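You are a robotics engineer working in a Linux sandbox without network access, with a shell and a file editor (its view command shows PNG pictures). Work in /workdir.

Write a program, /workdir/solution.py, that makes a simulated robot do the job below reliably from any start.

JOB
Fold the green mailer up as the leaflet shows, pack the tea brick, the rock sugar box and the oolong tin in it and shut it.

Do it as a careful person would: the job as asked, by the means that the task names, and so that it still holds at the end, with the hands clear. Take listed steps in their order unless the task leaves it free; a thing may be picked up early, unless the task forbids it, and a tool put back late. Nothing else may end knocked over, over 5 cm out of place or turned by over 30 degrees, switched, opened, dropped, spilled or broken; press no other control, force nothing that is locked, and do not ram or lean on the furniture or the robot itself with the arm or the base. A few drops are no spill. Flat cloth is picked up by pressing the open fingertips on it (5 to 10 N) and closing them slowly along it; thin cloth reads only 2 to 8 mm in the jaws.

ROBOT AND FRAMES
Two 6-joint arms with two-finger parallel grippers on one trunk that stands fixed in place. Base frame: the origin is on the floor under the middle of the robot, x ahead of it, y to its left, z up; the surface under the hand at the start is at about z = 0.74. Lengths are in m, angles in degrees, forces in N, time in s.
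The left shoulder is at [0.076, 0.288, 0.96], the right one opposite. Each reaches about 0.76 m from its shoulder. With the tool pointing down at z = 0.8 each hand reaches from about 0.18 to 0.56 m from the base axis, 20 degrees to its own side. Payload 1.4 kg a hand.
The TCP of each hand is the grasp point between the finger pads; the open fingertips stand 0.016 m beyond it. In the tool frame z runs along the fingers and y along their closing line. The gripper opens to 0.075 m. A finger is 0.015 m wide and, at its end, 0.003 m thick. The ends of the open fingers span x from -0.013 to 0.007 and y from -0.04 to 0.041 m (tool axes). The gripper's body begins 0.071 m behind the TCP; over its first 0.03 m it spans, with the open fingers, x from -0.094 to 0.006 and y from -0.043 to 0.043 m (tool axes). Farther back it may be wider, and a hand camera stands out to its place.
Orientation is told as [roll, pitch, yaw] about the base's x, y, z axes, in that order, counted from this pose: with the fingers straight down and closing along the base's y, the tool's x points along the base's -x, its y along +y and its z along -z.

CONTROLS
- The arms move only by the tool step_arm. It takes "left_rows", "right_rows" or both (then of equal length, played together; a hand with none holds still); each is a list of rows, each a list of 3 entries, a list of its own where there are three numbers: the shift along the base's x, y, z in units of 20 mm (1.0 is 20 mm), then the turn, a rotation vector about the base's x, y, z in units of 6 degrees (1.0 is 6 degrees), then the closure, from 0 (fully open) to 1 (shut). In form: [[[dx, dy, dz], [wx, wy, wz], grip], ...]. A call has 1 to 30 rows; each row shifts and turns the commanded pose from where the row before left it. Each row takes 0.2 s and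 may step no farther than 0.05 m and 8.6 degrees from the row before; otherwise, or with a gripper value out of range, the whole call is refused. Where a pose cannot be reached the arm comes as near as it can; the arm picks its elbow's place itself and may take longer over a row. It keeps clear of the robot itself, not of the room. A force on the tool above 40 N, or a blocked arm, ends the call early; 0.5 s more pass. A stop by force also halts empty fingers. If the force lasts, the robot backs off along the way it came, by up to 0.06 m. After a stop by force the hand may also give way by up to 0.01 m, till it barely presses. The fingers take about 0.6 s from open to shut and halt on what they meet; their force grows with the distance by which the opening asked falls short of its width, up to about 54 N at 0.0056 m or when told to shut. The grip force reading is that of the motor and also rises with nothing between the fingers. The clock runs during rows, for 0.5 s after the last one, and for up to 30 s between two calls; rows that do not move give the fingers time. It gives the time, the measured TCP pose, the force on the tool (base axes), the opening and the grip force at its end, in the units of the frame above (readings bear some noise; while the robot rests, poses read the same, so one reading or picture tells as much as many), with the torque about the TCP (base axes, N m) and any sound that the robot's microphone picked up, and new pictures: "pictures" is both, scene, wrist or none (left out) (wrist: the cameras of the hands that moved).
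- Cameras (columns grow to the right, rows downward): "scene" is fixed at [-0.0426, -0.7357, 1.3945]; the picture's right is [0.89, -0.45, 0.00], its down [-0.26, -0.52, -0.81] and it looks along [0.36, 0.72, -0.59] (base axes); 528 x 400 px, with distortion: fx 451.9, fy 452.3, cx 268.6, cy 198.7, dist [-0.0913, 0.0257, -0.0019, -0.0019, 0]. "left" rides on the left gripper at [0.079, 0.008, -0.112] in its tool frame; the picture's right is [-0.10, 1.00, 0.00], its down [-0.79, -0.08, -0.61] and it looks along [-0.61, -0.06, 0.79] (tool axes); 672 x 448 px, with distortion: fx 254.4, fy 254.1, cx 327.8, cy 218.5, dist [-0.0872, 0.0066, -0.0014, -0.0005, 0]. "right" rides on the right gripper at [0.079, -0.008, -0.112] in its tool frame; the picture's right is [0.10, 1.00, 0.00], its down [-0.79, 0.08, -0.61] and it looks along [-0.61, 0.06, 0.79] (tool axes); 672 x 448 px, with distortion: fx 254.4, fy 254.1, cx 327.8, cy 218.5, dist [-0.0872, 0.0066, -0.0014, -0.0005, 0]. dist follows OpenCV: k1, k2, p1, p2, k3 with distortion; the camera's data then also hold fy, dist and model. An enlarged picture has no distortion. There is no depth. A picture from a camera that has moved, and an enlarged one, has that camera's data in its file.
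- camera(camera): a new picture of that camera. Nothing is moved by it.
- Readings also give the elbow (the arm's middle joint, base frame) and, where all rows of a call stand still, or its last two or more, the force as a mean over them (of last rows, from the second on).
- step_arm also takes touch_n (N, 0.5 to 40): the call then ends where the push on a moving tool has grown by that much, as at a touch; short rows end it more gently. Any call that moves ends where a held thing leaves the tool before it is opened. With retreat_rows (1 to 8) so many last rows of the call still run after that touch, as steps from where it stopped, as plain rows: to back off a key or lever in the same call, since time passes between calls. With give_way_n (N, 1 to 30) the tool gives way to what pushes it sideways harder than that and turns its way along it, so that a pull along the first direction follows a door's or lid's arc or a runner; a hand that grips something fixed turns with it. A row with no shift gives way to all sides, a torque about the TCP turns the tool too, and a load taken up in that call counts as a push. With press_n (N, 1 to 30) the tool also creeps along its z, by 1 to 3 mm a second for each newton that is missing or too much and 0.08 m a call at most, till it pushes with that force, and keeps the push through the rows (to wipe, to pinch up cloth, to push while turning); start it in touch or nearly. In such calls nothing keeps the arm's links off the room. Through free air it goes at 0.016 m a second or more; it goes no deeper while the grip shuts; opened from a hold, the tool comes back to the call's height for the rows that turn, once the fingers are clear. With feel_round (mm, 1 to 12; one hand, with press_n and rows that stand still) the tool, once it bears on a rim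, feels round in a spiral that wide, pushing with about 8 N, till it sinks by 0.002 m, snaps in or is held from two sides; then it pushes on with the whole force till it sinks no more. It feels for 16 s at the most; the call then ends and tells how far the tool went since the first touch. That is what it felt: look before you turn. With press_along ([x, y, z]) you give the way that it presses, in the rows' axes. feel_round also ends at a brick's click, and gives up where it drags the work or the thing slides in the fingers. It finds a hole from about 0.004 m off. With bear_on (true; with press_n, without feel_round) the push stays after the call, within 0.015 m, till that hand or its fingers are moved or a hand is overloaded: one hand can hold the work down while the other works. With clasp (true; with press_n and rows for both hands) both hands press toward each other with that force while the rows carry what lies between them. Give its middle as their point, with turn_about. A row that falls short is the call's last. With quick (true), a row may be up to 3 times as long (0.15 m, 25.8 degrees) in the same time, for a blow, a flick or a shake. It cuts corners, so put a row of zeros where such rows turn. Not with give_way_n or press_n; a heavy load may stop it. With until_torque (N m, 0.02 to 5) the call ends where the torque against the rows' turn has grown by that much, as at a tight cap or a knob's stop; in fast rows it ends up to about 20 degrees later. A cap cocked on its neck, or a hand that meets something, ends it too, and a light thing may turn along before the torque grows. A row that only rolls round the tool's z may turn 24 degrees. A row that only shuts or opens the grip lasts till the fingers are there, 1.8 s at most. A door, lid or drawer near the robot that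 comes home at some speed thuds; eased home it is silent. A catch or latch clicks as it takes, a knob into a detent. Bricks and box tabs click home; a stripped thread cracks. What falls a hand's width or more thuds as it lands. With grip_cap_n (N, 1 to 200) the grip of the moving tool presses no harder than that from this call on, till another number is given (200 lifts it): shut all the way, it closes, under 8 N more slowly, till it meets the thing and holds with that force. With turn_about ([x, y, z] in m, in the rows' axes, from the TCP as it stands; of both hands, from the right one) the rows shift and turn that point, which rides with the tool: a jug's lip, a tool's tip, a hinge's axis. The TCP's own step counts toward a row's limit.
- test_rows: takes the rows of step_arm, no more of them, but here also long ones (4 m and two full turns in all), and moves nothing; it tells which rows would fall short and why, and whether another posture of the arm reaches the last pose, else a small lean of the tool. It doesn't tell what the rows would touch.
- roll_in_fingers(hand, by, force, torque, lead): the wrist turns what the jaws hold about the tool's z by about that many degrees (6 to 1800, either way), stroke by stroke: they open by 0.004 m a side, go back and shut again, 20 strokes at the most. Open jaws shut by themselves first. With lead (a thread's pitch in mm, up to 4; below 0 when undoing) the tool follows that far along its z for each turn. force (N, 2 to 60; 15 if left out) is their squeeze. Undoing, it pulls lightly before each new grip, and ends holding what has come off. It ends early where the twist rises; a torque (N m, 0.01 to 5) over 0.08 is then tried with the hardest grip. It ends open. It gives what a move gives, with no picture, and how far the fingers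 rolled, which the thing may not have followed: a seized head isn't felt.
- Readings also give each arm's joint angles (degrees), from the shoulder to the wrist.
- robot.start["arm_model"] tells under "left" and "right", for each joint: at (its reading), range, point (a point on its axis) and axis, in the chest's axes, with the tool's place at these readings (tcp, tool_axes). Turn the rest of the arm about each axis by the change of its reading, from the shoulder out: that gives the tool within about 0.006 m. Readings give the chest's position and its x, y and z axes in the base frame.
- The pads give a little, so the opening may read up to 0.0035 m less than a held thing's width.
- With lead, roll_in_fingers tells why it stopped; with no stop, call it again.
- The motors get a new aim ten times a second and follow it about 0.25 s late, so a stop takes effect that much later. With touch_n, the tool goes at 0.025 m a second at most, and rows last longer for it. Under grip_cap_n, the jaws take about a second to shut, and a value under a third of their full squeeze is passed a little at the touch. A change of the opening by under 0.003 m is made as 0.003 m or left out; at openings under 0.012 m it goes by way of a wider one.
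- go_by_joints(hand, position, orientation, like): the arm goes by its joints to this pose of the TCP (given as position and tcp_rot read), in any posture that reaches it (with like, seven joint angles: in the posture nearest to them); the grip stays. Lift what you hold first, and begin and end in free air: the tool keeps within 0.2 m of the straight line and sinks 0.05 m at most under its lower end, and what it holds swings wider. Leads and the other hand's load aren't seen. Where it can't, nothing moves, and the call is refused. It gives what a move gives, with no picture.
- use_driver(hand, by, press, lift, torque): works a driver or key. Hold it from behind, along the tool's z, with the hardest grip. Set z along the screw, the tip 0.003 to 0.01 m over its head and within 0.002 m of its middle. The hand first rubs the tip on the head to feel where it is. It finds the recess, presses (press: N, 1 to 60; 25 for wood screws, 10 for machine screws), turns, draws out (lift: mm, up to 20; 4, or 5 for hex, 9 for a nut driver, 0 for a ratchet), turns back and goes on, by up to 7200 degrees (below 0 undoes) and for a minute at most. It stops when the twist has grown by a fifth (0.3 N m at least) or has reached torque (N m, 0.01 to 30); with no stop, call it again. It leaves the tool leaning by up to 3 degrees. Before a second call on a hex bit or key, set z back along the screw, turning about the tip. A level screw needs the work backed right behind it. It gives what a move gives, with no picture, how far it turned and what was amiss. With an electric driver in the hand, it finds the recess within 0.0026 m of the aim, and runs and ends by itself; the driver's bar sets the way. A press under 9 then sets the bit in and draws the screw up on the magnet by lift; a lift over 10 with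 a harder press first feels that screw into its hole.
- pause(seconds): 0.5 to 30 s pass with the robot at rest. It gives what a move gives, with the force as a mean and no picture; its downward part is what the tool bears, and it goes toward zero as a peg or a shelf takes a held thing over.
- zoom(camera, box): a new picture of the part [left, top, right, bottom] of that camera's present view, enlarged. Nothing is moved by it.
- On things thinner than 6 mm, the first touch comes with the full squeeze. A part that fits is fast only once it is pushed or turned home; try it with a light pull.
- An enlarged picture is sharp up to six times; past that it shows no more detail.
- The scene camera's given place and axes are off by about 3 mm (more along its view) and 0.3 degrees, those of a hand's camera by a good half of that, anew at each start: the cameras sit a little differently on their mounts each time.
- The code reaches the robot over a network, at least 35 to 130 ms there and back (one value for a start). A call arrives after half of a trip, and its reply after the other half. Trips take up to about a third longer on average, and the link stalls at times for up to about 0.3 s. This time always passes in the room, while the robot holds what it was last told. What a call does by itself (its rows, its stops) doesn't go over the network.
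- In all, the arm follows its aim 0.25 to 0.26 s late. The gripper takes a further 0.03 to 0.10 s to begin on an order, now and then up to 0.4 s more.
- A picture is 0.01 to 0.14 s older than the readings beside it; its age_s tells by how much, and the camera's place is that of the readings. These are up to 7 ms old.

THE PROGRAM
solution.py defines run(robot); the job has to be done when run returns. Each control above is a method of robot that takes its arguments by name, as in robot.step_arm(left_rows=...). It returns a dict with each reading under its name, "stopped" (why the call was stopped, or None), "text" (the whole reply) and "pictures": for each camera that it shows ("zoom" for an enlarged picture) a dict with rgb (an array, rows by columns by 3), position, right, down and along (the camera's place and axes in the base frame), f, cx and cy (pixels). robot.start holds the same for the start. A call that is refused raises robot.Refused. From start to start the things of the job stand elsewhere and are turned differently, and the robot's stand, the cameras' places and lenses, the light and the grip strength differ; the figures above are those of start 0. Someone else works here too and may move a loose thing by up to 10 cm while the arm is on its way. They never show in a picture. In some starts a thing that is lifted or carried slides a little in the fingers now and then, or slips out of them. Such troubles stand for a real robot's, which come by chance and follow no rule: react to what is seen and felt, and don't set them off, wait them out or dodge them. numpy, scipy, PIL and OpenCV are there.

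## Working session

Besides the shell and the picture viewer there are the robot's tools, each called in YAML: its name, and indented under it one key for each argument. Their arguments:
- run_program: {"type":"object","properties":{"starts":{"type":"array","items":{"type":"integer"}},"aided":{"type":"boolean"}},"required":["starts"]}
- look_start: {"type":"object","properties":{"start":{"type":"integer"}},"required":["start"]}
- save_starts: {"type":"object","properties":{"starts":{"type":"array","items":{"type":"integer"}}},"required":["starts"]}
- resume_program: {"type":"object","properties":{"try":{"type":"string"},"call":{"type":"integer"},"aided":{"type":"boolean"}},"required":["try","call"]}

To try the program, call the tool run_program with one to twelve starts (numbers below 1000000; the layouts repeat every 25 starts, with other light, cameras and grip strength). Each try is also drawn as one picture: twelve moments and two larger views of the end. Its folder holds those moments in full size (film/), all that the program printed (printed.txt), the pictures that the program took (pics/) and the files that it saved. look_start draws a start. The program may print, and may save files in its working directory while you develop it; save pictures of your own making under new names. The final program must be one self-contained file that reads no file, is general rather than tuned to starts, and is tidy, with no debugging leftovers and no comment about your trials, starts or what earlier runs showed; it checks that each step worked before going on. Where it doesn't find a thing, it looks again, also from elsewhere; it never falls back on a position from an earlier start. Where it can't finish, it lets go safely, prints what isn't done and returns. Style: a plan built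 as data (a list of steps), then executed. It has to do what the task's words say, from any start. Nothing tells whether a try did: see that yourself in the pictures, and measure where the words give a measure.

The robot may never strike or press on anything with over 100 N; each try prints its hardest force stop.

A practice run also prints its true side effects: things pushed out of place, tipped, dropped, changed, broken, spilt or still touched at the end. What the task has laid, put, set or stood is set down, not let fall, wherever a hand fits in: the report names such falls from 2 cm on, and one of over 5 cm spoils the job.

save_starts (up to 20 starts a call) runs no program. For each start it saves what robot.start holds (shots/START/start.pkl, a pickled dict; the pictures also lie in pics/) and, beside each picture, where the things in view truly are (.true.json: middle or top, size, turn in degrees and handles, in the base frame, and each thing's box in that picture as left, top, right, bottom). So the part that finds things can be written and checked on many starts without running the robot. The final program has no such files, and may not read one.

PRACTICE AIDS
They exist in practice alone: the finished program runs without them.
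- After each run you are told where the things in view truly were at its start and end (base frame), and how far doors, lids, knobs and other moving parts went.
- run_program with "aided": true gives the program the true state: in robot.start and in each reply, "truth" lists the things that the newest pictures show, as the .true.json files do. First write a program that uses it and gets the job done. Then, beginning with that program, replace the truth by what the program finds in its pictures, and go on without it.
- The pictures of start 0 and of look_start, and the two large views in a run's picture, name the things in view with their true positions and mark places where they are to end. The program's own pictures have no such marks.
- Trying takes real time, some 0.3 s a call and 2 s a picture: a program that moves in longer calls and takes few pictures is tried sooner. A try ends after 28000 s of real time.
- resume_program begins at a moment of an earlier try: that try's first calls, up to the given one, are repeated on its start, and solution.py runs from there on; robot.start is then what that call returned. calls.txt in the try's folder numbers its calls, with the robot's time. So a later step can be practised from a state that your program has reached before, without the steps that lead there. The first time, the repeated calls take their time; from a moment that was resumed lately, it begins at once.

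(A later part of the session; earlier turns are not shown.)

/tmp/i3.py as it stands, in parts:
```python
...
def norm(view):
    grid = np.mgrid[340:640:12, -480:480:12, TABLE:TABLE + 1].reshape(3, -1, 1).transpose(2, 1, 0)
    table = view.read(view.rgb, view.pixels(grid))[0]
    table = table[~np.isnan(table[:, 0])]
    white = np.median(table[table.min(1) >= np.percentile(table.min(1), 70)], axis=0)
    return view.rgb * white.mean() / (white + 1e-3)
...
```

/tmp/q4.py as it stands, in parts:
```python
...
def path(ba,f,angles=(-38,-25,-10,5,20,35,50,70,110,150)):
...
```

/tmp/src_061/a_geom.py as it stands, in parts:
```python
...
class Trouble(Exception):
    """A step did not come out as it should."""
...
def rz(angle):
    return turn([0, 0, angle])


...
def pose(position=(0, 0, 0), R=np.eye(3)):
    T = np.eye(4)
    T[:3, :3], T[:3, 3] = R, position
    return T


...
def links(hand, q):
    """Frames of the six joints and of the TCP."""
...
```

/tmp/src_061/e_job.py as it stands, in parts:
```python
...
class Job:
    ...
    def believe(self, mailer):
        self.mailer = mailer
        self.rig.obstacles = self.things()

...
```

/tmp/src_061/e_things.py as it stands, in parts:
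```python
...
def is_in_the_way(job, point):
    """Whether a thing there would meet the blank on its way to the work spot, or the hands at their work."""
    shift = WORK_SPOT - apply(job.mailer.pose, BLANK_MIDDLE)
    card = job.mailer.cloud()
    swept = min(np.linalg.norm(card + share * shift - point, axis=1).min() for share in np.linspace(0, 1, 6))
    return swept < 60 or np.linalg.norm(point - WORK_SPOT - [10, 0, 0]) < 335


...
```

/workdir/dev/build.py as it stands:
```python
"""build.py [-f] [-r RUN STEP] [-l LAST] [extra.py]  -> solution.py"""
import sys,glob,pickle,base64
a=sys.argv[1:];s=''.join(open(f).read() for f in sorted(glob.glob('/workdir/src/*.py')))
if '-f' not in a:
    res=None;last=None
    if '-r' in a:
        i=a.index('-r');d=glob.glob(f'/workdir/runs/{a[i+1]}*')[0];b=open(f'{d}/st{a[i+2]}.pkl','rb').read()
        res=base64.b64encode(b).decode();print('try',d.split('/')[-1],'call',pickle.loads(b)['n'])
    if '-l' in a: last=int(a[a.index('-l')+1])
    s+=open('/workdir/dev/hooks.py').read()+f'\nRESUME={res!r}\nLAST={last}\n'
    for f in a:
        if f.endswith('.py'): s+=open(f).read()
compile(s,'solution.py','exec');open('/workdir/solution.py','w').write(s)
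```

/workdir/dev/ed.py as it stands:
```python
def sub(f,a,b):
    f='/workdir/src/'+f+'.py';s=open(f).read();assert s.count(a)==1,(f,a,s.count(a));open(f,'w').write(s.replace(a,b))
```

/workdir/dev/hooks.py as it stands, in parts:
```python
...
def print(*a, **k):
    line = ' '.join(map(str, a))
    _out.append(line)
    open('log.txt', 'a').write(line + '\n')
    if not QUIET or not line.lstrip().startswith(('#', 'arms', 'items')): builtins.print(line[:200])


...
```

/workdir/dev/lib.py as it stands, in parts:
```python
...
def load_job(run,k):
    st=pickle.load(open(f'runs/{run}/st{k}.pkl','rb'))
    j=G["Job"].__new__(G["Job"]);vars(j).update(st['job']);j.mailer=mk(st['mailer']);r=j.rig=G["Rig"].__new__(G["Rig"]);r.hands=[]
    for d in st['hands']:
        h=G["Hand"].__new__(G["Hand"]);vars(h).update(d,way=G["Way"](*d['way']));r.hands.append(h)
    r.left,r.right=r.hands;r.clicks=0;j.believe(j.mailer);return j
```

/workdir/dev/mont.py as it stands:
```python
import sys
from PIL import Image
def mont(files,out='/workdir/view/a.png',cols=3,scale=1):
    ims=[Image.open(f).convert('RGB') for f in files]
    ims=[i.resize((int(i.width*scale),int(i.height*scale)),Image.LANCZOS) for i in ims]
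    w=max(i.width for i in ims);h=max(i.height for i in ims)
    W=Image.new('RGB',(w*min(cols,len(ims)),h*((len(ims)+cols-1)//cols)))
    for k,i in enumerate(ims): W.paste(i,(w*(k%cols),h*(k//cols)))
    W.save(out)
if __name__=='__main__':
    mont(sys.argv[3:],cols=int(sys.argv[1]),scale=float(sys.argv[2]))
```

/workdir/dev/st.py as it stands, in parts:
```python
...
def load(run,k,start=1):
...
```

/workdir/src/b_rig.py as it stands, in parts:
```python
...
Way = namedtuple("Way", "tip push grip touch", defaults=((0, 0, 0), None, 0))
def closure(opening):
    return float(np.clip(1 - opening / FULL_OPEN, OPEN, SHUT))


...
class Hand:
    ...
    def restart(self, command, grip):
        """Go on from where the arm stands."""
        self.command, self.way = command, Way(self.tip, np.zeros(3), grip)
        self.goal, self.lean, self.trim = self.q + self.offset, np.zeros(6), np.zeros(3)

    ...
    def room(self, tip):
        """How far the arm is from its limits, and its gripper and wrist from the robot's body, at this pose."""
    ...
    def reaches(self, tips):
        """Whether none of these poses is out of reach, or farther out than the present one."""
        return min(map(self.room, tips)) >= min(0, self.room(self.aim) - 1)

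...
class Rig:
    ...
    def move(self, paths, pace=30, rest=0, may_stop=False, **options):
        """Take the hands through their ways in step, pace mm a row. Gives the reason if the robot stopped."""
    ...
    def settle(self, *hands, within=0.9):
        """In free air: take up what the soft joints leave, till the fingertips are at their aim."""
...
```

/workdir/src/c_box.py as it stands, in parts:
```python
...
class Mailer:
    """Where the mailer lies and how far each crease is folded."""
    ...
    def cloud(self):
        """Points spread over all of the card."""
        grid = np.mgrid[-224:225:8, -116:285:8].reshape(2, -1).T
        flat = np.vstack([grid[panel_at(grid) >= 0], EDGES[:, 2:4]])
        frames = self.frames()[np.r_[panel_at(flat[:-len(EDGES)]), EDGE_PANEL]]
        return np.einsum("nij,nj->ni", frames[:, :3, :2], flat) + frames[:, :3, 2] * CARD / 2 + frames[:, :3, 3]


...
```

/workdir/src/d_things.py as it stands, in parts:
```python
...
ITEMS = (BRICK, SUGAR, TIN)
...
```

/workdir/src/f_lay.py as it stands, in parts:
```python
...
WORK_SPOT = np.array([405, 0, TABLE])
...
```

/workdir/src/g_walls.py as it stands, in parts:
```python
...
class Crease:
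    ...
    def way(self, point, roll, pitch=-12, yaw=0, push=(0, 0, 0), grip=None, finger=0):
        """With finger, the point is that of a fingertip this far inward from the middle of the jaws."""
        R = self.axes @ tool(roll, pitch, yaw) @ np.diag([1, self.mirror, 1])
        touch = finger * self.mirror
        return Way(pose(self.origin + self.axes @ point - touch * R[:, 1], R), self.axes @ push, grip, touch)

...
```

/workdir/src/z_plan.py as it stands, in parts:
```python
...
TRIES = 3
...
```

resume_program:
  try: "071_start5"
  call: 415
  aided: true

```text
start 5: the program ran to its end; ended at 1069 s after 19 calls; force stops 1, the hardest at 40 N; side effects: none; picture: runs/072_start5/film.png
truly, at the start (base frame, m): green mailer middle [0.377, -0.043, 0.741], turned -78.0 degrees; tea brick middle [0.302, -0.269, 0.749], turned 37.0 degrees; green mailer inside top [0.381, -0.043, 0.743], turned -78.0 degrees; rock sugar box middle [0.48, -0.301, 0.75], turned -15.0 degrees; oolong tin middle [0.312, 0.277, 0.75], turned 112.0 degrees; green mailer left outer wall middle [0.351, 0.082, 0.741], turned to -0.0 degrees (shut 90.0, open 0.0); green mailer left wall top middle [0.345, 0.113, 0.741], turned to 0.0 degrees (shut 90.0, open 0.0); green mailer left inner wall middle [0.338, 0.144, 0.741], turned to 0.0 degrees (shut 90.0, open 0.0); green mailer left front ear middle [0.268, 0.058, 0.741], turned to -0.0 degrees (shut 90.0, open 0.0); green mailer right front ear middle [0.317, -0.179, 0.741], turned to -0.0 degrees (shut 90.0, open 0.0); green mailer left back ear middle [0.438, 0.093, 0.741], turned to 0.0 degrees (shut 90.0, open 0.0); green mailer right wall top middle [0.41, -0.2, 0.741], turned to 0.0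 degrees (shut 90.0, open 0.0); green mailer right inner wall middle [0.416, -0.231, 0.741], turned to 0.0 degrees (shut 90.0, open 0.0); green mailer right outer wall middle [0.403, -0.168, 0.741], turned to -0.0 degrees (shut 90.0, open 0.0); green mailer front wall middle [0.291, -0.061, 0.741], turned to 0.0 degrees (shut 90.0, open 0.0); green mailer back wall middle [0.464, -0.025, 0.741], turned to -0.0 degrees (shut 90.0, open 0.0)
truly, at the end (base frame, m): green mailer middle [0.422, -0.004, 0.741], turned -89.0 degrees; tea brick middle [0.494, -0.373, 0.749], turned 0.0 degrees; green mailer inside top [0.426, -0.004, 0.743], turned -89.0 degrees; rock sugar box middle [0.384, -0.373, 0.75], turned 0.0 degrees; oolong tin middle [0.386, 0.372, 0.75], turned -162.0 degrees; green mailer left lid wing middle [0.482, 0.105, 0.858], turned to 0.1 degrees (shut 90.0, open 0.0); green mailer left wall top middle [0.42, 0.091, 0.799], turned to 93.0 degrees (shut 90.0, open 0.0); green mailer left front ear middle [0.388, 0.091, 0.769], turned to 89.5 degrees (shut 90.0, open 0.0); green mailer left outer wall middle [0.42, 0.095, 0.771], turned to 89.5 degrees (shut 90.0, open 0.0); green mailer right lid wing middle [0.485, -0.111, 0.858], turned to -1.3 degrees (shut 90.0, open 0.0); green mailer left inner wall middle [0.42, 0.088, 0.771], turned to 86.3 degrees (shut 90.0, open 0.0); green mailer left back ear middle [0.454, 0.092, 0.77], turned to 89.5 degrees (shut 90.0, open 0.0); green mailer tuck flap middle [0.485, -0.003, 0.94], turned to 0.0 degrees (shut 90.0, open 0.0); green mailer right wall top middle [0.423, -0.099, 0.799], turned to 92.1 degrees (shut 90.0, open 0.0); green mailer lid middle [0.483, -0.003, 0.857], turned to -0.7 degrees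 (shut 90.0, open 0.0); green mailer right back ear middle [0.456, -0.098, 0.77], turned to 89.5 degrees (shut 90.0, open 0.0)
truly, parts that move: green mailer left outer wall turns from 90 (shut) to 0 (open) degrees: -0 at the start, -0 to 90.4 on the way, 89.5 at the end; green mailer left wall top turns from 90 (shut) to 0 (open) degrees: 0 at the start, 0 to 98.7 on the way, 93 at the end; green mailer left inner wall turns from 90 (shut) to 0 (open) degrees: 0 at the start, 0 to 109.4 on the way, 86.3 at the end; green mailer left front ear turns from 90 (shut) to 0 (open) degrees: -0 at the start, -72.9 to 156.9 on the way, 89.5 at the end; green mailer right front ear turns from 90 (shut) to 0 (open) degrees: -0 at the start, -72.9 to 154.5 on the way, 89.5 at the end; green mailer left back ear turns from 90 (shut) to 0 (open) degrees: 0 at the start, -14 to 141.7 on the way, 89.5 at the end; green mailer right wall top turns from 90 (shut) to 0 (open) degrees: 0 at the start, 0 to 97.9 on the way, 92.1 at the end; green mailer right inner wall turns from 90 (shut) to 0 (open) degrees: 0 at the start, 0 to 106.4 on the way, 87.2 at the end
#421 hover [-0.3 -0.9  0. ] -0.9 T@422,-4,-89 fr=92 ba=89 LFE=90 LBE=90 LW=90 LT=93 LI=86 RFE=90 RBE=90 RW=90 RT=92 RI=87 RG=-1
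#426 gripped 66.8 of 45 [13.1  2.9 13. ] T@422,-4,-89
[-10.8  34.1 116.2  -4.7  83.7  -8.8] [-11.7  36.1 116.   -1.9  84.8 -11.6] {'name': 'tea brick', 'centre': [0.494, -0.373, 0.749], 'size': [0.07, 0.045, 0.018], 'yaw': 0.0, 'tilt': 0, 'foot_top_z': [
pack the tea brick: the tea brick isn't in the jaws
#434 [17] pack the tea brick (1s) @423,-4,-89 | T@422,-4,-89
   items 
FAILED at 17 pack the tea brick
END fr=92 ba=89 LFE=90 LBE=90 LW=90 LT=93 LI=86 RFE=90 RBE=90 RW=90 RT=92 RI=87 RG=-1
```

```bash
cd /workdir && grep -v "^arms" runs/071_start12/log.txt | sed -n '/\[13\]/,$p' | cut -c1-200; cat runs/071_start16/log.txt | cut -c1-200
```

```text
#283 [13] fold the right front ear in (5s) @432,-3,-90 | T@442,-11,-91 fr=73 RFE=82
#292 under T@436,-9,-91 t20 fr=51
#295 170 T@439,-10,-91 fr=90 ba=58 RFE=90 RBE=98 RW=90 RT=44 RI=28
#306 squared [-1.8  1.9 -0.6] T@441,-9,-90 fr=87 ba=90 LBE=73 RBE=90 RW=90 RT=46
#307 205 [ 0.5 -0.4 -0.3] T@441,-9,-90 RFE=88 RW=82 RT=83 RI=32
#308 230 [ 0.5 -0.4 -1.4] T@442,-10,-90 fr=86 ba=91 RFE=90 RW=90 RT=98 RI=37
#310 raised [-33.   16.9   7.9] T@442,-10,-90 t1 ba=58 LW=1 RI=55
#311 shut 8.7 [-34.8   3.5   7.4] T@441,-8,-90 t1 RT=70 RI=111
#313 rolled 9.6 [-36.8   3.3   2. ] 5.1 T@441,-9,-90 fr=87 ba=91 RW=90 RT=74 RI=106
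#314 rolled 13.0 [-36.5   2.4   1.7] 8.6 T@441,-8,-90 ba=90 RT=76 RI=104
#315 rolled 17.4 [-35.4   0.4   3. ] 13.5 T@441,-8,-90
#317 open T@441,-8,-90 fr=86 ba=91 RT=78 RI=102
#319 raised [-27.2  18.   12.3] T@441,-8,-90
#320 shut 8.7 [-30.8   7.   11.4] T@440,-5,-91 fr=87 LBE=75 RT=76 RI=104
  #322 heard: click, click
#322 rolled 9.3 [-32.4   6.2   9. ] 4.1 T@440,-6,-91 fr=86 RT=80 RI=101
  #323 stopped: stopped in row 2 (right hand): the force on the tool passed its limit at 40 N (the readings are from 
#324 open T@444,-7,-90 t1 ba=58 LBE=74 RI=100
#325 up [0.2 3.3 0.8] T@443,-7,-90 fr=89 ba=91
#327 free T@445,-6,-91 LG=-1 RG=-1
#332 look s517 m0.15 d [-10.8   7.1] 1.3 fr:85/89 LFE:79/83 RFE:78/90 RBE:82/90
#336 ridge [-1.9  2.1 -2.7] T@445,-6,-91 fr=88 RT=94 RI=86
#339 [14] roll the right side wall over till it clicks (6s) @434,1,-90 | T@445,-6,-91 fr=89 RW=90 RT=93
#345 under T@442,-8,-91 t2
#348 170 T@442,-7,-91 ba=87 LBE=78 LW=25 LT=76 LI=19
#358 squared [ 0.8  0.4 -0.5] T@442,-7,-91 LW=23 LT=80 LI=16
#359 205 [18.7  0.7 14.9] T@442,-7,-91 LBE=75 LW=5 LT=99
#360 230 [18.  -2.3 13.9] T@442,-7,-91 ba=88 LFE=88 LBE=88 LW=11 LT=124
#362 raised [-9.8 25.1 29.1] T@442,-7,-91 LFE=96 LBE=75 LW=15 LT=81 LI=7
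#363 shut 1.9 [-7.3 10.7 28.9] T@441,-13,-89 LFE=92
#365 rolled 3.4 [-8.3  9.7 23.7] 6.9 T@440,-13,-89 fr=91 ba=87 LFE=90 RW=90
#366 rolled 4.7 [-8.4  6.  24. ] 11.1 T@440,-13,-89 LFE=87
#367 rolled 7.1 [-8.2  3.2 24. ] 16.8 T@440,-13,-89 fr=93 LFE=84
#369 open T@441,-12,-90 fr=91 LFE=88 LBE=69 LW=14
#371 raised [-10.5  26.1  30. ] T@441,-12,-90 LFE=89
#372 shut 1.9 [-7.7 12.2 31.4] T@441,-16,-89 LFE=91
#374 rolled 3.1 [-9.7 11.2 27.1] 6.4 T@441,-16,-89 LFE=89
#375 rolled 4.7 [-9.1  7.6 26.9] 10.9 T@441,-16,-89 LFE=87
#376 rolled 6.2 [-8.6  4.1 26.7] 16.5 T@441,-16,-89 LFE=84
#378 open T@441,-15,-90 LFE=87
#380 raised [-11.1  26.2  29.5] T@442,-15,-90
#381 shut 2.2 [-9.  12.8 30. ] T@442,-17,-90 ba=88 LFE=90
#383 rolled 3.1 [-11.2  13.8  25.9] 5.8 T@442,-17,-90
#384 rolled 4.3 [-11.1  10.7  25.6] 9.7 T@442,-17,-90 LFE=87
#385 rolled 6.5 [-10.7   6.4  25.4] 15.3 T@442,-17,-90 LFE=84
#387 open T@442,-16,-91 LFE=86
#389 raised [-9.7 27.1 31.4] T@442,-16,-91
#390 shut 1.9 [-8.5 13.5 31.4] T@442,-18,-90 ba=87 LFE=90
#392 rolled 3.1 [-9.8 13.1 27.2] 6.1 T@441,-18,-90
#393 rolled 4.7 [-9.7  9.9 26.9] 10.6 T@441,-18,-90 LFE=87
#394 rolled 6.8 [-9.5  6.5 26.9] 16.3 T@441,-18,-90 LFE=84
#396 open T@442,-17,-91 LFE=85
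#397 up [-0.4 -7.4 -1.5] T@442,-16,-91 LFE=84
#399 free T@442,-16,-91 ba=88 RW=90
#404 look s435 m0.29 d [-10.7   6. ] 1.4 LFE:73/84 LBE:64/69 LW:93/14 LI:100/7
#410 ridge [-33.8   3.  -46.4] T@424,-9,-89 fr=90 LFE=79
roll the left side wall over till it clicks: the tabs didn't click home
#420 look s508 m0.19 d [-13.5   5.1] 1.6 LT:16/80 LI:73/7
#429 under T@417,-8,-89
#432 170 T@413,-10,-89 ba=87
#441 squared [0.7 1.4 0.9] T@415,-9,-89 t1 RI=88
#442 205 [8.2 1.  3.3] T@415,-9,-89 t1
#443 230 [7.8 1.4 4.1] T@415,-9,-89 t1 LFE=86
#445 raised [-13.3  25.8  24.7] T@415,-9,-89 t1 LFE=99
#446 shut 1.9 [-10.4  11.   24.8] T@413,-16,-87 LFE=92 RW=90
#448 rolled 3.4 [-12.2   9.1  20.2] 6.6 T@412,-16,-87 fr=91 LFE=90
#449 rolled 5.3 [-12.1   4.7  19.8] 11.6 T@412,-16,-87 LFE=86
#450 rolled 8.1 [-12.    1.   19.5] 17.5 T@412,-16,-87 LFE=84
#452 open T@413,-15,-87 LFE=90 LBE=63 LW=11 LT=80
#454 raised [-10.6  27.1  26.3] T@413,-15,-87
#455 shut 1.9 [-9.1 11.8 26.3] T@412,-17,-87 ba=86 LFE=92
#457 rolled 3.4 [-11.2  10.1  22.7] 6.6 T@412,-17,-87 ba=87 LFE=90
#458 rolled 5.0 [-11.2   5.9  22.4] 11.5 T@412,-17,-87 LFE=87
#459 rolled 7.1 [-11.5   1.9  22.3] 17.3 T@412,-17,-87 LFE=83
#461 open T@413,-17,-87 LFE=88
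#463 raised [-11.8  27.1  25.9] T@413,-17,-87 LFE=90
#464 shut 1.9 [-9.7 12.5 26. ] T@413,-19,-87 LFE=92
#466 rolled 3.1 [-12.   12.   22.4] 6.0 T@412,-19,-87 ba=86 LFE=91
#467 rolled 5.0 [-11.6   6.8  22.5] 11.1 T@412,-19,-87 ba=87 LFE=87
#468 rolled 6.8 [-12.1   3.2  22.1] 16.3 T@412,-19,-87 LFE=83
#470 open T@413,-18,-87 LFE=89
#472 raised [-10.8  27.6  26.3] T@413,-18,-88 LFE=90
#473 shut 1.9 [-8.6 12.3 26.8] T@414,-20,-87
#475 rolled 3.4 [-10.6  12.3  22.8] 6.4 T@413,-20,-87 fr=93
#476 rolled 5.3 [-10.2   7.6  22.9] 11.5 T@413,-20,-87 LFE=86
#477 rolled 7.4 [-9.8  2.7 22.4] 17.3 T@413,-20,-88 fr=92 LFE=83
#479 open T@414,-19,-88 LFE=86
#480 up [ 0.3 -6.6 -0.5] T@414,-19,-88 LFE=84
#482 free T@414,-19,-88 RW=90 RT=91
#487 look s417 m0.34 d [-9.9  5.8] 1.4 fr:89/92 LFE:79/84 LBE:59/63 LW:92/11 LI:100/7
#493 ridge [-26.   -0.8 -39.3] T@404,-15,-87 fr=90 LFE=81
roll the left side wall over till it clicks: the tabs didn't click home
#503 look s470 m0.24 d [-12.4   5.4] 1.0 fr:89/92 LT:50/80 LI:40/7
#512 under T@398,-14,-87 t1
#515 170 T@394,-16,-87
#526 squared [0.6 1.7 0.6] T@396,-13,-87 t1 RI=90
#527 205 [8.9 1.1 5.5] T@396,-13,-87 t1
#528 230 [10.  -0.6  5.3] T@396,-14,-87 t1 LFE=90
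#530 raised [-12.3  25.1  24.6] T@396,-14,-87 t1 LFE=99
#531 shut 1.9 [-11.3  10.3  24.6] T@393,-20,-85 LFE=93 RW=90
#533 rolled 3.7 [-12.5   7.5  19.6] 6.8 T@393,-20,-85 fr=91 LFE=91
#534 rolled 5.6 [-12.3   2.7  19.4] 11.9 T@393,-20,-85 LFE=87
#535 rolled 8.1 [-12.4  -1.3  19.1] 17.4 T@393,-20,-85 LFE=84 LW=12
#537 open T@394,-19,-86 LFE=93
#539 raised [-11.1  28.2  26. ] T@394,-19,-86 LFE=95
#540 shut 2.2 [-9.2 12.7 27. ] T@393,-20,-85 ba=86
#542 rolled 3.4 [-10.7   8.4  23. ] 7.1 T@393,-20,-85 ba=85 LFE=91
#543 rolled 5.0 [-10.5   3.1  22.8] 12.7 T@393,-20,-85 ba=87 LFE=87
#544 rolled 6.8 [-10.6  -0.7  22.8] 18.0 T@393,-20,-85 LFE=83
#546 open T@394,-19,-86 LFE=92
#548 raised [-12.3  26.7  24.9] T@394,-19,-86
#549 shut 1.9 [-10.2  10.9  25.7] T@394,-22,-85 ba=86
#551 rolled 3.4 [-12.5   9.3  21.9] 6.5 T@394,-21,-85 ba=87 LFE=90
#552 rolled 5.3 [-12.2   5.1  21.5] 11.5 T@394,-21,-85 LFE=87
#553 rolled 7.4 [-12.6   0.8  21.6] 17.4 T@394,-21,-85 fr=93 LFE=83
#555 open T@395,-21,-86 fr=91 LFE=91
#557 raised [-11.8  28.9  26. ] T@395,-21,-86 LFE=94
#558 shut 1.9 [-9.9 12.3 26.5] T@394,-23,-85 LFE=93
#560 rolled 3.4 [-12.2  10.5  23.5] 6.6 T@393,-23,-85 ba=86 LFE=91
#561 rolled 5.3 [-12.2   5.9  22.9] 12.2 T@393,-23,-85 ba=87 LFE=87
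#562 rolled 7.7 [-11.8   1.5  22.7] 18.1 T@393,-23,-85 fr=93 LFE=83
#564 open T@394,-22,-86 fr=91 LFE=91
#565 up [ 0.5 -3.7 -0.3] T@395,-22,-86 LFE=84
#567 free T@395,-21,-86 RW=90 RT=90
#572 look s422 m0.36 d [-10.7   4.9] 1.5 fr:89/92 LBE:58/62 LW:91/11 LI:100/7
#577 ridge [-22.3  -1.7 -36.4] T@388,-19,-85 fr=90 LFE=80
roll the left side wall over till it clicks: the tabs didn't click home
#581 [15] roll the left side wall over till it clicks (28s) @384,-16,-85 | T@388,-18,-86 ba=88
FAILED at 15 roll the left side wall over till it clicks
END fr=90 ba=88 li=-1 LFE=80 LBE=62 LW=11 LT=80 LI=7 LG=-2 RFE=90 RBE=90 RW=90 RT=90 RI=90 RG=-1
#5 [0] find the flat mailer (2s) @446,-147,155 | T@442,-153,155
arms [ 1.  -0.2  0.1 -3.3 -0.6 -0.3] [-1.4 -0.4  0.1 -0.1  1.6  0.6] misfit 1.23 11
#32 [1] gauge the arms (2s) @448,-167,154 | T@442,-153,155
set aside what is in the way: the tea brick can't be set aside
#47 look s530 m0.09 d [  5.1 -12.4] -1.0 
set aside what is in the way: the tea brick can't be set aside
#54 look s535 m0.09 d [  4.8 -12.3] -1.0 
set aside what is in the way: the tea brick can't be set aside
#57 [2] set aside what is in the way (1s) @447,-165,154 | T@442,-153,155
FAILED at 2 set aside what is in the way
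END 
```

```bash
cd /workdir && python3 dev/mont.py 2 1 runs/072_start5/w.png runs/072_start5/s.png
```

```text
(no output)
```

View /workdir/view/a.png

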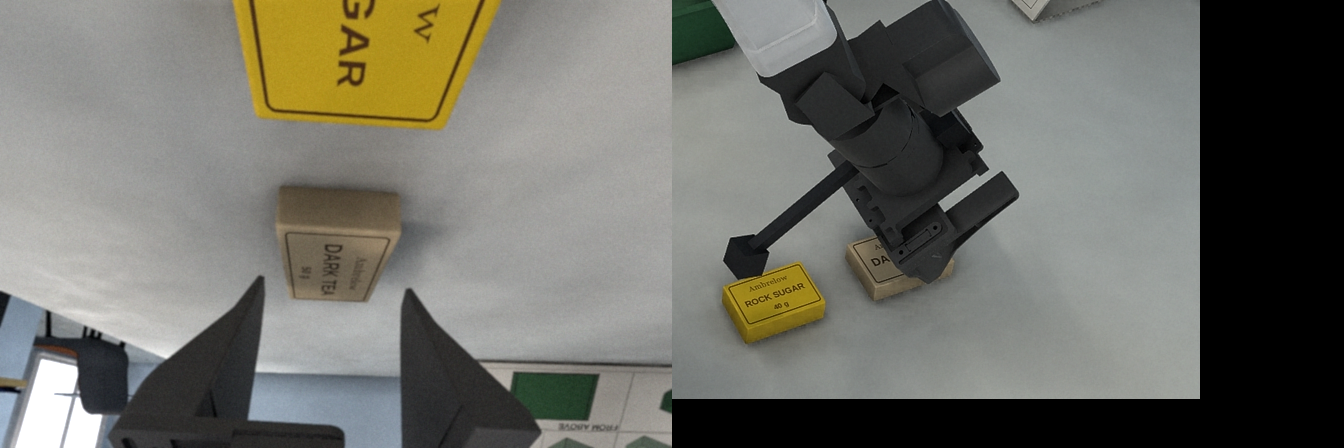

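```bash
cd /workdir && cat > /tmp/p1.py <<'E'
QUIET=False;TRIES=1
_pu=pick_up
def pick_up(job,item,hold):
    rig,hand=job.rig,hold.hand
    def show(t):
        L=SPY.last
        print(t,(hand.tip-hand.aim)[:3,3],hand.q-(hand.goal-hand.offset),L['right_ft_force'],L['right_wrist_torque'],L['right_joint angles'], 'trim',hand.trim)
    rig.move({hand: Way(pose([0, 0, 24]) @ hold.pick, grip=closure(hold.width + 22))}, pace=25, rest=1);show('24')
    rig.settle(hand);show('set')
    for z in (18,12,6,0):
        rig.move({hand: pose([0,0,z])@hold.pick}, pace=8, rest=1);show(z)
    builtins.print(SPY.last['text'])
    raise Trouble('x')
E
python3 dev/build.py -r 071_start5 17 -l 18 /tmp/p1.py
```

```text
try 071_start5 call 415
```

resume_program:
  try: "071_start5"
  call: 415
  aided: true

```text
start 5: the program ran to its end; ended at 1068 s after 17 calls; force stops 0; side effects: none; picture: runs/073_start5/film.png
truly, at the start (base frame, m): green mailer middle [0.377, -0.043, 0.741], turned -78.0 degrees; tea brick middle [0.302, -0.269, 0.749], turned 37.0 degrees; green mailer inside top [0.381, -0.043, 0.743], turned -78.0 degrees; rock sugar box middle [0.48, -0.301, 0.75], turned -15.0 degrees; oolong tin middle [0.312, 0.277, 0.75], turned 112.0 degrees; green mailer left outer wall middle [0.351, 0.082, 0.741], turned to -0.0 degrees (shut 90.0, open 0.0); green mailer left wall top middle [0.345, 0.113, 0.741], turned to 0.0 degrees (shut 90.0, open 0.0); green mailer left inner wall middle [0.338, 0.144, 0.741], turned to 0.0 degrees (shut 90.0, open 0.0); green mailer left front ear middle [0.268, 0.058, 0.741], turned to -0.0 degrees (shut 90.0, open 0.0); green mailer right front ear middle [0.317, -0.179, 0.741], turned to -0.0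 degrees (shut 90.0, open 0.0); green mailer left back ear middle [0.438, 0.093, 0.741], turned to 0.0 degrees (shut 90.0, open 0.0); green mailer right wall top middle [0.41, -0.2, 0.741], turned to 0.0 degrees (shut 90.0, open 0.0); green mailer right inner wall middle [0.416, -0.231, 0.741], turned to 0.0 degrees (shut 90.0, open 0.0); green mailer right outer wall middle [0.403, -0.168, 0.741], turned to -0.0 degrees (shut 90.0, open 0.0); green mailer front wall middle [0.291, -0.061, 0.741], turned to 0.0 degrees (shut 90.0, open 0.0); green mailer back wall middle [0.464, -0.025, 0.741], turned to -0.0 degrees (shut 90.0, open 0.0)
truly, at the end (base frame, m): green mailer middle [0.422, -0.004, 0.741], turned -89.0 degrees; tea brick middle [0.494, -0.373, 0.749], turned 0.0 degrees; green mailer inside top [0.426, -0.004, 0.743], turned -89.0 degrees; rock sugar box middle [0.384, -0.373, 0.75], turned 0.0 degrees; oolong tin middle [0.386, 0.372, 0.75], turned -162.0 degrees; green mailer left lid wing middle [0.482, 0.105, 0.858], turned to 0.1 degrees (shut 90.0, open 0.0); green mailer left wall top middle [0.42, 0.091, 0.799], turned to 93.0 degrees (shut 90.0, open 0.0); green mailer right lid wing middle [0.485, -0.111, 0.858], turned to -1.3 degrees (shut 90.0, open 0.0); green mailer left outer wall middle [0.42, 0.095, 0.771], turned to 89.5 degrees (shut 90.0, open 0.0); green mailer left inner wall middle [0.42, 0.088, 0.771], turned to 86.3 degrees (shut 90.0, open 0.0); green mailer right wall top middle [0.423, -0.099, 0.799], turned to 92.1 degrees (shut 90.0, open 0.0); green mailer right outer wall middle [0.423, -0.102, 0.771], turned to 89.5 degrees (shut 90.0, open 0.0); green mailer right inner wall middle [0.423, -0.095, 0.771], turned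 to 87.2 degrees (shut 90.0, open 0.0); green mailer tuck flap middle [0.485, -0.003, 0.94], turned to 0.0 degrees (shut 90.0, open 0.0); green mailer lid middle [0.483, -0.003, 0.857], turned to -0.7 degrees (shut 90.0, open 0.0); green mailer front wall middle [0.363, -0.005, 0.77], turned to 90.0 degrees (shut 90.0, open 0.0)
truly, parts that move: green mailer left outer wall turns from 90 (shut) to 0 (open) degrees: -0 at the start, -0 to 89.5 on the way, 89.5 at the end; green mailer left wall top turns from 90 (shut) to 0 (open) degrees: 0 at the start, 0 to 93 on the way, 93 at the end; green mailer left inner wall turns from 90 (shut) to 0 (open) degrees: 0 at the start, 0 to 86.3 on the way, 86.3 at the end; green mailer left front ear turns from 90 (shut) to 0 (open) degrees: -0 at the start, -0 to -0 on the way, -0 at the end; green mailer right front ear turns from 90 (shut) to 0 (open) degrees: -0 at the start, -0 to -0 on the way, -0 at the end; green mailer left back ear turns from 90 (shut) to 0 (open) degrees: 0 at the start, 0 to 0 on the way, 0 at the end; green mailer right wall top turns from 90 (shut) to 0 (open) degrees: 0 at the start, 0 to 92.1 on the way, 92.1 at the end; green mailer right inner wall turns from 90 (shut) to 0 (open) degrees: 0 at the start, 0 to 87.2 on the way, 87.2 at the end
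#421 hover [-0.6 -1.   0. ] -0.8 T@422,-4,-89 fr=90 ba=89 LFE=90 LBE=90 LW=90 LT=93 LI=86 RFE=90 RBE=90 RW=90 RT=92 RI=87 RG=-1
24 [13.4  2.6 15. ] [ 0.8 -2.1 -0.1 -2.5 -1.2  2.8] [-0.4, -0.3, 0.9] [0.0, 0.0, 0.05] [-10.9, 30.1, 0.0, 115.2, 0.2, 83.5, -8.9] trim [-6. -6. -6.]
set [13.3  2.6 15. ] [ 0.8 -2.1 -0.1 -2.5 -1.2  2.8] [-0.9, 0.5, 0.0] [0.01, -0.01, 0.0] [-10.9, 30.1, 0.0, 115.3, 0.2, 83.5, -8.9] trim [-6. -6. -6.]
18 [12.9  2.5 13.8] [ 0.8 -2.  -0.  -2.6 -1.2  2.8] [0.0, 0.2, 0.3] [0.01, 0.03, 0.03] [-10.9, 31.1, 0.0, 115.5, -1.0, 83.5, -8.9] trim [-6. -6. -6.]
12 [12.6  2.5 13.4] [ 0.8 -2.   0.  -2.5 -1.2  2.8] [-0.5, 0.0, 0.2] [0.01, 0.0, 0.01] [-11.0, 32.1, 0.0, 115.8, -2.1, 83.5, -8.9] trim [-6. -6. -6.]
6 [12.6  2.  13.2] [ 0.8 -2.   0.1 -2.6 -1.2  2.8] [-0.1, -0.1, 0.2] [0.02, 0.01, -0.01] [-11.0, 33.1, 0.0, 116.1, -3.5, 83.5, -8.9] trim [-6. -6. -6.]
0 [12.6  2.2 13.8] [ 0.8 -2.1  0.2 -2.7 -1.2  2.7] [0.5, 0.4, 0.4] [0.05, 0.0, 0.0] [-11.0, 33.9, 0.0, 116.4, -4.6, 83.5, -8.9] trim [-6. -6. -6.]
time: 1063.5
left_position: [0.353, 0.2537, 0.9643]
left_tcp_rot: [-39.6, 0.3, -1.6]
left_ft_force: [-0.4, 1.5, 0.1]
left_wrist_torque: [0.01, -0.02, -0.01]
left_gripper_width: 0.0404
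left_finger_force: 0.1
left_joint angles: [-9.7, 19.8, 0.0, 93.9, 75.9, 51.4, -14.6]
left_elbow: [0.1679, 0.318, 1.208]
right_position: [0.4948, -0.3722, 0.7735]
right_tcp_rot: [0.3, -34.9, -0.1]
right_ft_force: [0.5, 0.4, 0.4]
right_wrist_torque: [0.05, 0.0, 0.0]
right_gripper_width: 0.0668
right_finger_force: 0.0
right_joint angles: [-11.0, 33.9, 0.0, 116.4, -4.6, 83.5, -8.9]
right_elbow: [0.224, -0.332, 1.179]
right joints allow a turn about the tool's z of: [130.0, -110.0]
chest position: [0.0001, -0.0001, 0.96]
chest axes: [[1.0, 0.0, 0.0], [0.0, 1.0, 0.0], [0.0, 0.0, 1.0]]
stops so far: 1, the hardest at 40 N
pack the tea brick: x
#432 [17] pack the tea brick (0s) @423,-4,-89 | T@422,-4,-89
   items 
FAILED at 17 pack the tea brick
END fr=90 ba=89 LFE=90 LBE=90 LW=90 LT=93 LI=86 RFE=90 RBE=90 RW=90 RT=92 RI=87 RG=-1
```

```bash
cd /workdir; grep -h "hover" runs/068_*/log.txt runs/071_*/log.txt | python3 -c "
import sys,re,numpy as np
v=[np.array(re.search(r'\[(.*?)\]',l).group(1).split(),float) for l in sys.stdin]
print(len(v),sorted(round(np.linalg.norm(x)) for x in v)[-15:])"; grep -H "hover" runs/068_*/log.txt runs/071_*/log.txt | python3 -c "
import sys,re,numpy as np
for l in sys.stdin:
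    if np.linalg.norm(np.array(re.search(r'\[(.*?)\]',l).group(1).split(),float))>18: print(l.strip()[:120])"; grep -B3 -A8 "left the tool" runs/071_start11/log.txt runs/071_start17/log.txt runs/071_start6/log.txt -h | cut -c1-150; ls shots | head -30; cat dev/items.py | head -30
```

```text
145 [15, 15, 16, 16, 19, 20, 20, 20, 20, 21, 21, 22, 22, 26, 63]
runs/068_start11/log.txt:#52 hover [ -3.  -19.3   0. ] -2.0 T@522,44,131
runs/068_start11/log.txt:#78 hover [  8.7 -24.7   0. ] -0.0 T@522,44,131
runs/068_start11/log.txt:#438 hover [ -9.  -18.7   0. ] -2.5 T@427,14,-89
runs/068_start11/log.txt:#465 hover [ -7.2 -20.5   0. ] -0.2 T@427,14,-89
runs/068_start7/log.txt:#40 hover [-18.9   2.6   0. ] 0.0 T@363,63,-88
runs/068_start7/log.txt:#63 hover [-21.2   3.7   0. ] 0.1 T@363,63,-88
runs/068_start7/log.txt:#87 hover [-20.7   0.8   0. ] 0.9 T@363,63,-88
runs/068_start8/log.txt:#455 hover [ -2. -20.   0.] -0.9 T@422,15,-89
runs/071_start11/log.txt:#52 hover [ -2.8 -20.    0. ] -2.1 T@522,44,131
runs/071_start11/log.txt:#416 hover [ -8.6 -17.7   0. ] -1.4 T@424,18,-88
runs/071_start20/log.txt:#40 hover [ 61.5 -12.8   0. ] 0.0 T@387,25,-178
arms [ 0.1  0.2  0.3 -1.8 -2.8  1.9] [-1.4 -0.1  0.9  0.4  0.4 -3.9] misfit 1.74 16
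#158 [4] gauge the arms at the work spot (2s) @410,11,178 | T@410,23,179
#173 look s418 m0.08 d [-0.2 -8.6] -1.2 
  #179 stopped: stopped in row 9 (left hand): the held thing left the tool; the commanded pose is now the measured on
#185 look s417 m0.08 d [-2.9 -7.9] -0.3 
#185 [5] start the front crease (1s) @416,-2,-175 | T@419,6,-175 fr=21
#202 look s393 m0.10 d [ -2.3 -12. ] -1.1 
#202 [6] start the back crease (1s) @418,-3,-176 | T@420,9,-175 fr=23 ba=41
#207 at 143 extra 0.0 T@420,9,-175 ba=142 li=-2 RBE=-15
#208 at 144 extra 1.0 T@420,9,-175 ba=143 li=-4 RBE=-18
#216 look s403 m0.14 d [ -1.9 -10.6] -1.1 LBE:-11/-5
#216 [7] stand the back wall up (1s) @418,-2,-176 | T@420,9,-175 ba=74 li=-1 LBE=-5 RBE=-5
--
#416 hover [ -8.6 -17.7   0. ] -1.4 T@424,18,-88
#421 hover [-0.1 -0.1  0. ] 0.2 T@424,18,-88
#425 gripped 44.7 of 45 [-1.1  0.4 -1.3] T@424,18,-88
  #427 stopped: stopped in row 5 (right hand): the held thing left the tool; the commanded pose is now the measured o
pack the tea brick: the arm stopped: stopped in row 5 (right hand): the held thing left the tool; the commanded pose is now the measured one
#436 look s477 m0.27 d [ -4.4 -12.8] -1.3 
#441 hover [-0.4  0.1  0. ] -0.3 T@424,18,-88
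#447 gripped 44.7 of 45 [-2.4  0.7 -1.9] T@424,18,-88
#453 down [-1.1 -1.2 -0. ] T@424,18,-88
#462 seen [50.   5.9  2.7] T@424,18,-88
#462 [17] pack the tea brick (2s) @420,5,-89 | T@424,18,-88
   items  brick[50.  -1.7 12. ]y-90t0
#467 hover [-2.1  1.2  0. ] -0.2 T@424,18,-88
--
arms [ 1.7 -0.7  0.7 -4.2  1.   3.6] [-2.4 -0.2  0.9 -1.1 -1.2 -0.7] misfit 1.78 16
#115 [4] gauge the arms at the work spot (2s) @400,-8,-179 | T@391,3,-177
#130 look s411 m0.08 d [ 9.1 -8.4] -1.1 
  #137 stopped: stopped in row 9 (left hand): the held thing left the tool; the commanded pose is now the measured on
#143 look s419 m0.09 d [ 8.  -8.1] -1.8 
#143 [5] start the front crease (1s) @397,-20,179 | T@389,-12,-179 fr=22
#161 look s363 m0.11 d [  7.8 -11.9] -1.2 
#161 [6] start the back crease (1s) @397,-21,179 | T@389,-9,-180 fr=24 ba=40
#166 at 143 extra 0.0 T@390,-10,-180 ba=142 li=-2 RBE=-16
#167 at 145 extra 1.0 T@390,-10,-180 ba=144 li=-5 RBE=-20
#175 look s388 m0.10 d [  7.3 -11. ] -1.3 LBE:-11/-6
#175 [7] stand the back wall up (1s) @397,-21,179 | T@390,-10,-180 ba=74 li=-0 LBE=-6 RBE=-6
--
   items  brick[49.  -1.7 12. ]y-89t0
#411 hover [-4.1 -0.5  0. ] -0.5 T@419,13,-88
#414 gripped 41.1 of 42 [-1.5  0.3 -2.1] T@419,13,-88
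  #417 stopped: stopped in row 5 (right hand): the held thing left the tool; the commanded pose is now the measured o heard: thud
pack the rock sugar box: the arm stopped: stopped in row 5 (right hand): the held thing left the tool; the commanded pose is now the measured one
#425 look s453 m0.24 d [  5.9 -14.2] -1.8 
#431 hover [0.3 1.8 0. ] -0.1 T@419,13,-88
#437 gripped 41.4 of 42 [-0.2  0.6 -0.9] T@419,13,-88
#444 down [-0.3 -0.3  0.5] T@419,13,-88
#449 seen [-3.6  9.9  2.7] T@419,13,-88
#449 [18] pack the rock sugar box (2s) @425,-1,-90 | T@419,13,-88
   items  brick[49.  -1.7 12. ]y-89t0 box[-2.1 -3.9 13. ]y-89t0
#454 hover [15.   1.1  0. ] 0.0 T@419,13,-88
--
#33 [1] gauge the arms (2s) @411,4,-106 | T@406,-4,-107
#42 hover [-0.   2.9  0. ] -0.1 T@406,-4,-107
#48 gripped 44.7 of 45 [-2.   0.2 -1.6] T@406,-4,-107
  #50 stopped: stopped in row 2 (right hand): the held thing left the tool; the commanded pose is now the measured o
set aside what is in the way: the arm stopped: stopped in row 2 (right hand): the held thing left the tool; the commanded pose is now the measured one
#59 look s697 m0.06 d [4.6 6.6] 1.2 
#62 hover [ 9.6 10.9  0. ] 2.2 T@406,-4,-107
#67 hover [ 0.2 -0.6  0. ] -0.4 T@406,-4,-107
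#71 gripped 44.7 of 45 [-1.4 -0.6 -1. ] T@406,-4,-107
#78 down [-2.3 -0.  -0.5] T@406,-4,-107
#84 hover [ 0.8 10.8  0. ] -0.0 T@406,-4,-107
#88 hover [-0.   0.6  0. ] -0.0 T@406,-4,-107
#91 gripped 51.6 of 53 [-1.   1.  -1.4] T@406,-4,-107
--
arms [-1.2  0.   1.1 -1.6  0.8  1.8] [ 1.1 -0.9  1.4 -3.6  1.1 -0.7] misfit 2.44 16
#171 [4] gauge the arms at the work spot (3s) @399,1,-177 | T@394,-5,-178
#184 look s635 m0.04 d [8.1 6.7] 0.6 
  #189 stopped: stopped in row 9 (left hand): the held thing left the tool; the commanded pose is now the measured on
#195 look s619 m0.05 d [7.5 6.9] 0.8 fr:17/20
  #203 stopped: stopped in row 9 (left hand): the held thing left the tool; the commanded pose is now the measured on
#209 look s597 m0.05 d [7.9 7.5] 0.3 fr:26/30
#209 [5] start the front crease (2s) @411,-13,-173 | T@403,-20,-173 fr=30
#225 look s610 m0.07 d [6.8 3.5] 0.0 
#225 [6] start the back crease (1s) @410,-12,-173 | T@403,-16,-173 ba=41
#230 at 144 extra 0.0 T@403,-16,-173 ba=143 li=-5 RBE=-17
#231 at 145 extra 0.8 T@403,-16,-173 li=-6 RBE=-20
#239 look s614 m0.09 d [5.6 4.1] 0.0 
#239 [7] stand the back wall up (1s) @410,-13,-173 | T@404,-17,-173 ba=74 li=-0 LBE=-6 RBE=-6
0
1
10
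11
12
13
14
15
16
17
18
19
2
20
21
22
23
24
3
4
5
6
7
8
9
import json,glob,pickle,numpy as np,cv2,time
G={}
exec(''.join(open(f).read() for f in sorted(glob.glob('/workdir/src/[a-d]*.py'))),G); globals().update(G)
far=Mailer(pose([5000,0,740]));E={};t0=time.time()
for k in range(25):
    st=pickle.load(open(f'/workdir/shots/{k}/start.pkl','rb')); H=[Hand(h,st) for h in HANDS]
    T={c:{x['name']:x for x in json.load(open(f'/workdir/shots/{k}/pics/000_{c}.true.json'))['things']} for c in ('scene','left','right')}
    A={n:x for t in T.values() for n,x in t.items()}
    for c in T:
        p=st['pictures'][c]; v=View(p,camera_pose(p),(1,1))
        for h in H: v.hide(h.parts()[:5] if h.name==c else h.parts())
        for it in ITEMS:
            s=spot_item(it,v,far); t=A[it.name]; seen='box' in T[c].get(it.name,{})
            if s is None:
                if seen:
                    b=T[c][it.name]['box']; cx,cy=(b[0]+b[2])//2,(b[1]+b[3])//2
                    ins=b[0]>0 and b[1]>0 and b[2]<v.blind.shape[1] and b[3]<v.blind.shape[0]
                    if ins and v.blind[b[1]:b[3],b[0]:b[2]].mean()<0.1: print('miss',k,c,it.name,b)
                continue
            d=np.linalg.norm(s.place[:2,3]-np.array(t['centre'][:2])*1e3); a=abs(wrap(heading(s.place[:,0])-t['yaw'],180))*(it is not TIN)
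            E.setdefault((c=='scene',it.name),[]).append((d,a))
            if d>(12 if c=='scene' else 60) or a>15: print('bad',k,c,it.name,round(d),round(a),s.support)
for k,v in E.items(): print(k,len(v),np.round(np.percentile(v,[50,90,100],axis=0).T,1).tolist())
print(time.time()-t0)
```

```bash
cd /workdir && python3 - <<'E'
import sys;sys.path.insert(0,'dev')
from ed import sub
sub('b_rig','''            return room
        frames = links(self.name, q - self.offset)''','''            return room - BODY_PLAY
        frames = links(self.name, q - self.offset)''')
sub('b_rig','''        return min(map(self.room, tips)) >= min(0, self.room(self.aim) - 1)''','''        return min(map(self.room, tips)) >= min(-BODY_PLAY, self.room(self.aim) - 1)''')
sub('b_rig','''        if hand.room(goal) < 0:
            raise Trouble("a pose is out of reach")
        other''','''        if not hand.reaches([goal]):
            raise Trouble("a pose is out of reach")
        other''')
sub('a_geom','''and of the shoulders on it
''','''and of the shoulders on it
BODY_PLAY = 6                        # the robot's own guard decides about poses this near to them
''')
sub('b_rig','''            if stop and not may_stop:
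                raise Trouble(f"the arm stopped: {stop}")
            if stop:
                return stop
''','''            if stop and not may_stop:
                raise Trouble(f"the arm stopped: {stop}")
            if stop:
                for hand in self.hands:
                    if hand.way.push.any():
                        self.move({hand: hand.way}, may_stop=True)
                return stop
''')
sub('b_rig','''            if stop:
                hand.restart(hand.reading, grip)
        return stop
''','''            if stop:
                hand.restart(hand.reading, grip)
        for hand in self.hands if reply["stopped"] else ():     # a stop takes the push off both hands
            hand.command = hand.reading
        return stop
''')
E
cat > /tmp/t7.py <<'E'
import sys,json;sys.path.insert(0,'dev')
from lib import *
globals().update(G)
def layout(k):
    A={x['name']:x for c in ('scene','left','right') for x in json.load(open(f'/workdir/shots/{k}/pics/000_{c}.true.json'))['things']}
    j=load_job('071_start5',2);g=A['green mailer']
    j.mailer=Mailer(pose([g['centre'][0]*1e3,g['centre'][1]*1e3,740],rz(g['yaw'])))
    j.places={it.name:pose([A[it.name]['centre'][0]*1e3,A[it.name]['centre'][1]*1e3,740],rz(A[it.name]['yaw'])) for it in ITEMS if it.name in A}
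    j.believe(j.mailer);return j
if __name__=='__main__':
  for k in range(25):
    j=layout(k);card=j.mailer.cloud()
    print(k,j.mailer.pose[:2,3],round(j.mailer.yaw),*[f"{n.split()[-1]}{p[:2,3].round().astype(int)} d{np.linalg.norm(card-p[:3,3],axis=1).min():.0f} {'W' if is_in_the_way(j,p[:3,3]) else ''}" for n,p in j.places.items()])
E
python3 /tmp/t7.py
```

```text
0 [400. -20.] -37 brick[ 267 -202] d108 W box[ 354 -346] d178  tin[271 373] d205 
1 [440. -79.] 1 brick[ 369 -382] d184  box[ 478 -285] d89 W tin[355 316] d114 W
2 [373. 136.] -124 brick[ 568 -159] d77 W box[ 437 -325] d235 W tin[417 387] d53 W
3 [333. -35.] -59 brick[ 303 -259] d50 W box[ 617 -127] d88 W tin[358 308] d144 W
4 [446.  29.] -128 brick[ 437 -287] d117 W box[ 363 -252] d77 W tin[494 299] d79 W
5 [377. -43.] -78 brick[ 302 -269] d60 W box[ 480 -301] d51 W tin[312 277] d105 W
6 [406.  -4.] -107 brick[ 388 -309] d80 W box[ 511 -383] d195  tin[313 193] d46 W
7 [363.  63.] -88 brick[ 432 -210] d56 W box[ 558 -197] d129 W tin[446 309] d46 W
8 [512. -31.] 64 brick[ 487 -304] d58 W box[ 629 -330] d152  tin[509 254] d83 W
9 [ 407. -121.] 46 brick[ 253 -483] d172  box[ 342 -539] d229  tin[388 177] d66 W
10 [506. -41.] 45 brick[ 427 -316] d91 W box[ 437 -512] d283  tin[579 237] d96 W
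11 [522.  44.] 131 brick[ 416 -421] d229  box[ 409 -306] d118 W tin[494 278] d57 W
12 [436. -62.] -20 brick[ 296 -271] d127 W box[ 453 -312] d112 W tin[360 334] d147 
13 [446. -67.] -168 brick[ 294 -229] d43 W box[ 522 -408] d65  tin[327 201] d169 W
14 [548.  28.] 107 brick[ 394 -370] d207  box[ 568 -237] d40 W tin[360 180] d63 W
15 [461. -22.] -44 brick[ 340 -262] d139 W box[ 603 -291] d82  tin[339 242] d74 W
16 [ 442. -153.] 155 brick[ 260 -452] d64  box[ 539 -464] d90  tin[409 247] d246 W
17 [404. -38.] -138 brick[ 320 -328] d113  box[ 447 -344] d61  tin[413 443] d309 
18 [556. 166.] 119 brick[ 461 -232] d180 W box[ 353 -258] d222 W tin[487 450] d67 
19 [470.  36.] -160 brick[ 388 -351] d145  box[ 477 -402] d151  tin[354 263] d135 W
20 [387.  25.] -178 brick[ 554 -354] d132  box[ 374 -383] d123  tin[314 211] d71 W
21 [492. -70.] 2 brick[ 368 -311] d123 W box[ 500 -269] d83 W tin[342 217] d63 W
22 [460.  82.] -33 brick[ 331 -412] d372  box[ 460 -351] d273  tin[333 331] d90 
23 [543. -89.] 94 brick[ 528 -390] d75  box[ 425 -316] d77 W tin[487 207] d75 W
24 [ 373. -167.] -84 brick[ 636 -333] d68  box[ 321 -464] d76  tin[360 150] d93 WTraceback (most recent call last):
  File "<stdin>", line 12, in <module>
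  File "/workdir/dev/ed.py", line 2, in sub
    f='/workdir/src/'+f+'.py';s=open(f).read();assert s.count(a)==1,(f,a,s.count(a));open(f,'w').write(s.replace(a,b))
                                                      ^^^^^^^^^^^^^
AssertionError: ('/workdir/src/a_geom.py', 'and of the shoulders on it\n', 0)
```

```bash
cd /workdir && python3 - <<'E'
import sys;sys.path.insert(0,'dev')
from ed import sub
sub('b_rig','''and of the shoulders on it
''','''and of the shoulders on it
BODY_PLAY = 6                        # the robot's own guard decides about poses this near to them
''')
sub('b_rig','''            if stop and not may_stop:
                raise Trouble(f"the arm stopped: {stop}")
            if stop:
                return stop
''','''            if stop and not may_stop:
                raise Trouble(f"the arm stopped: {stop}")
            if stop:
                for hand in self.hands:
                    if hand.way.push.any():
                        self.move({hand: hand.way}, may_stop=True)
                return stop
''')
sub('b_rig','''            if stop:
                hand.restart(hand.reading, grip)
        return stop
''','''            if stop:
                hand.restart(hand.reading, grip)
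        for hand in self.hands if reply["stopped"] else ():     # a stop takes the push off both hands
            hand.command = hand.reading
        return stop
''')
sub('e_things','''    swept = min(np.linalg.norm(card + share * shift - point, axis=1).min() for share in np.linspace(0, 1, 6))
    return swept < 60 or np.linalg.norm(point - WORK_SPOT - [10, 0, 0]) < 335
''','''    apart = [np.linalg.norm(card + share * shift - point, axis=1).min() for share in np.linspace(0, 1, 6)]
    return min(apart) < min(clear, apart[0] - 6 if leaving else clear) or np.linalg.norm(point - WORK_SPOT - [10, 0, 0]) < 335
''')
E
grep -n "BODY_PLAY" src/*.py; grep -n "is_in_the_way" src/*.py
```

```text
src/b_rig.py:31:BODY_PLAY = 6                        # the robot's own guard decides about poses this near to them
src/b_rig.py:101:            return room - BODY_PLAY
src/b_rig.py:108:        return min(map(self.room, tips)) >= min(-BODY_PLAY, self.room(self.aim) - 1)
src/e_things.py:161:def is_in_the_way(job, point):
src/e_things.py:174:    points = [point for point in points if not is_in_the_way(job, point * [1, 0.95, 1])
src/e_things.py:189:        if is_in_the_way(job, job.places[item.name][:3, 3]):
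```

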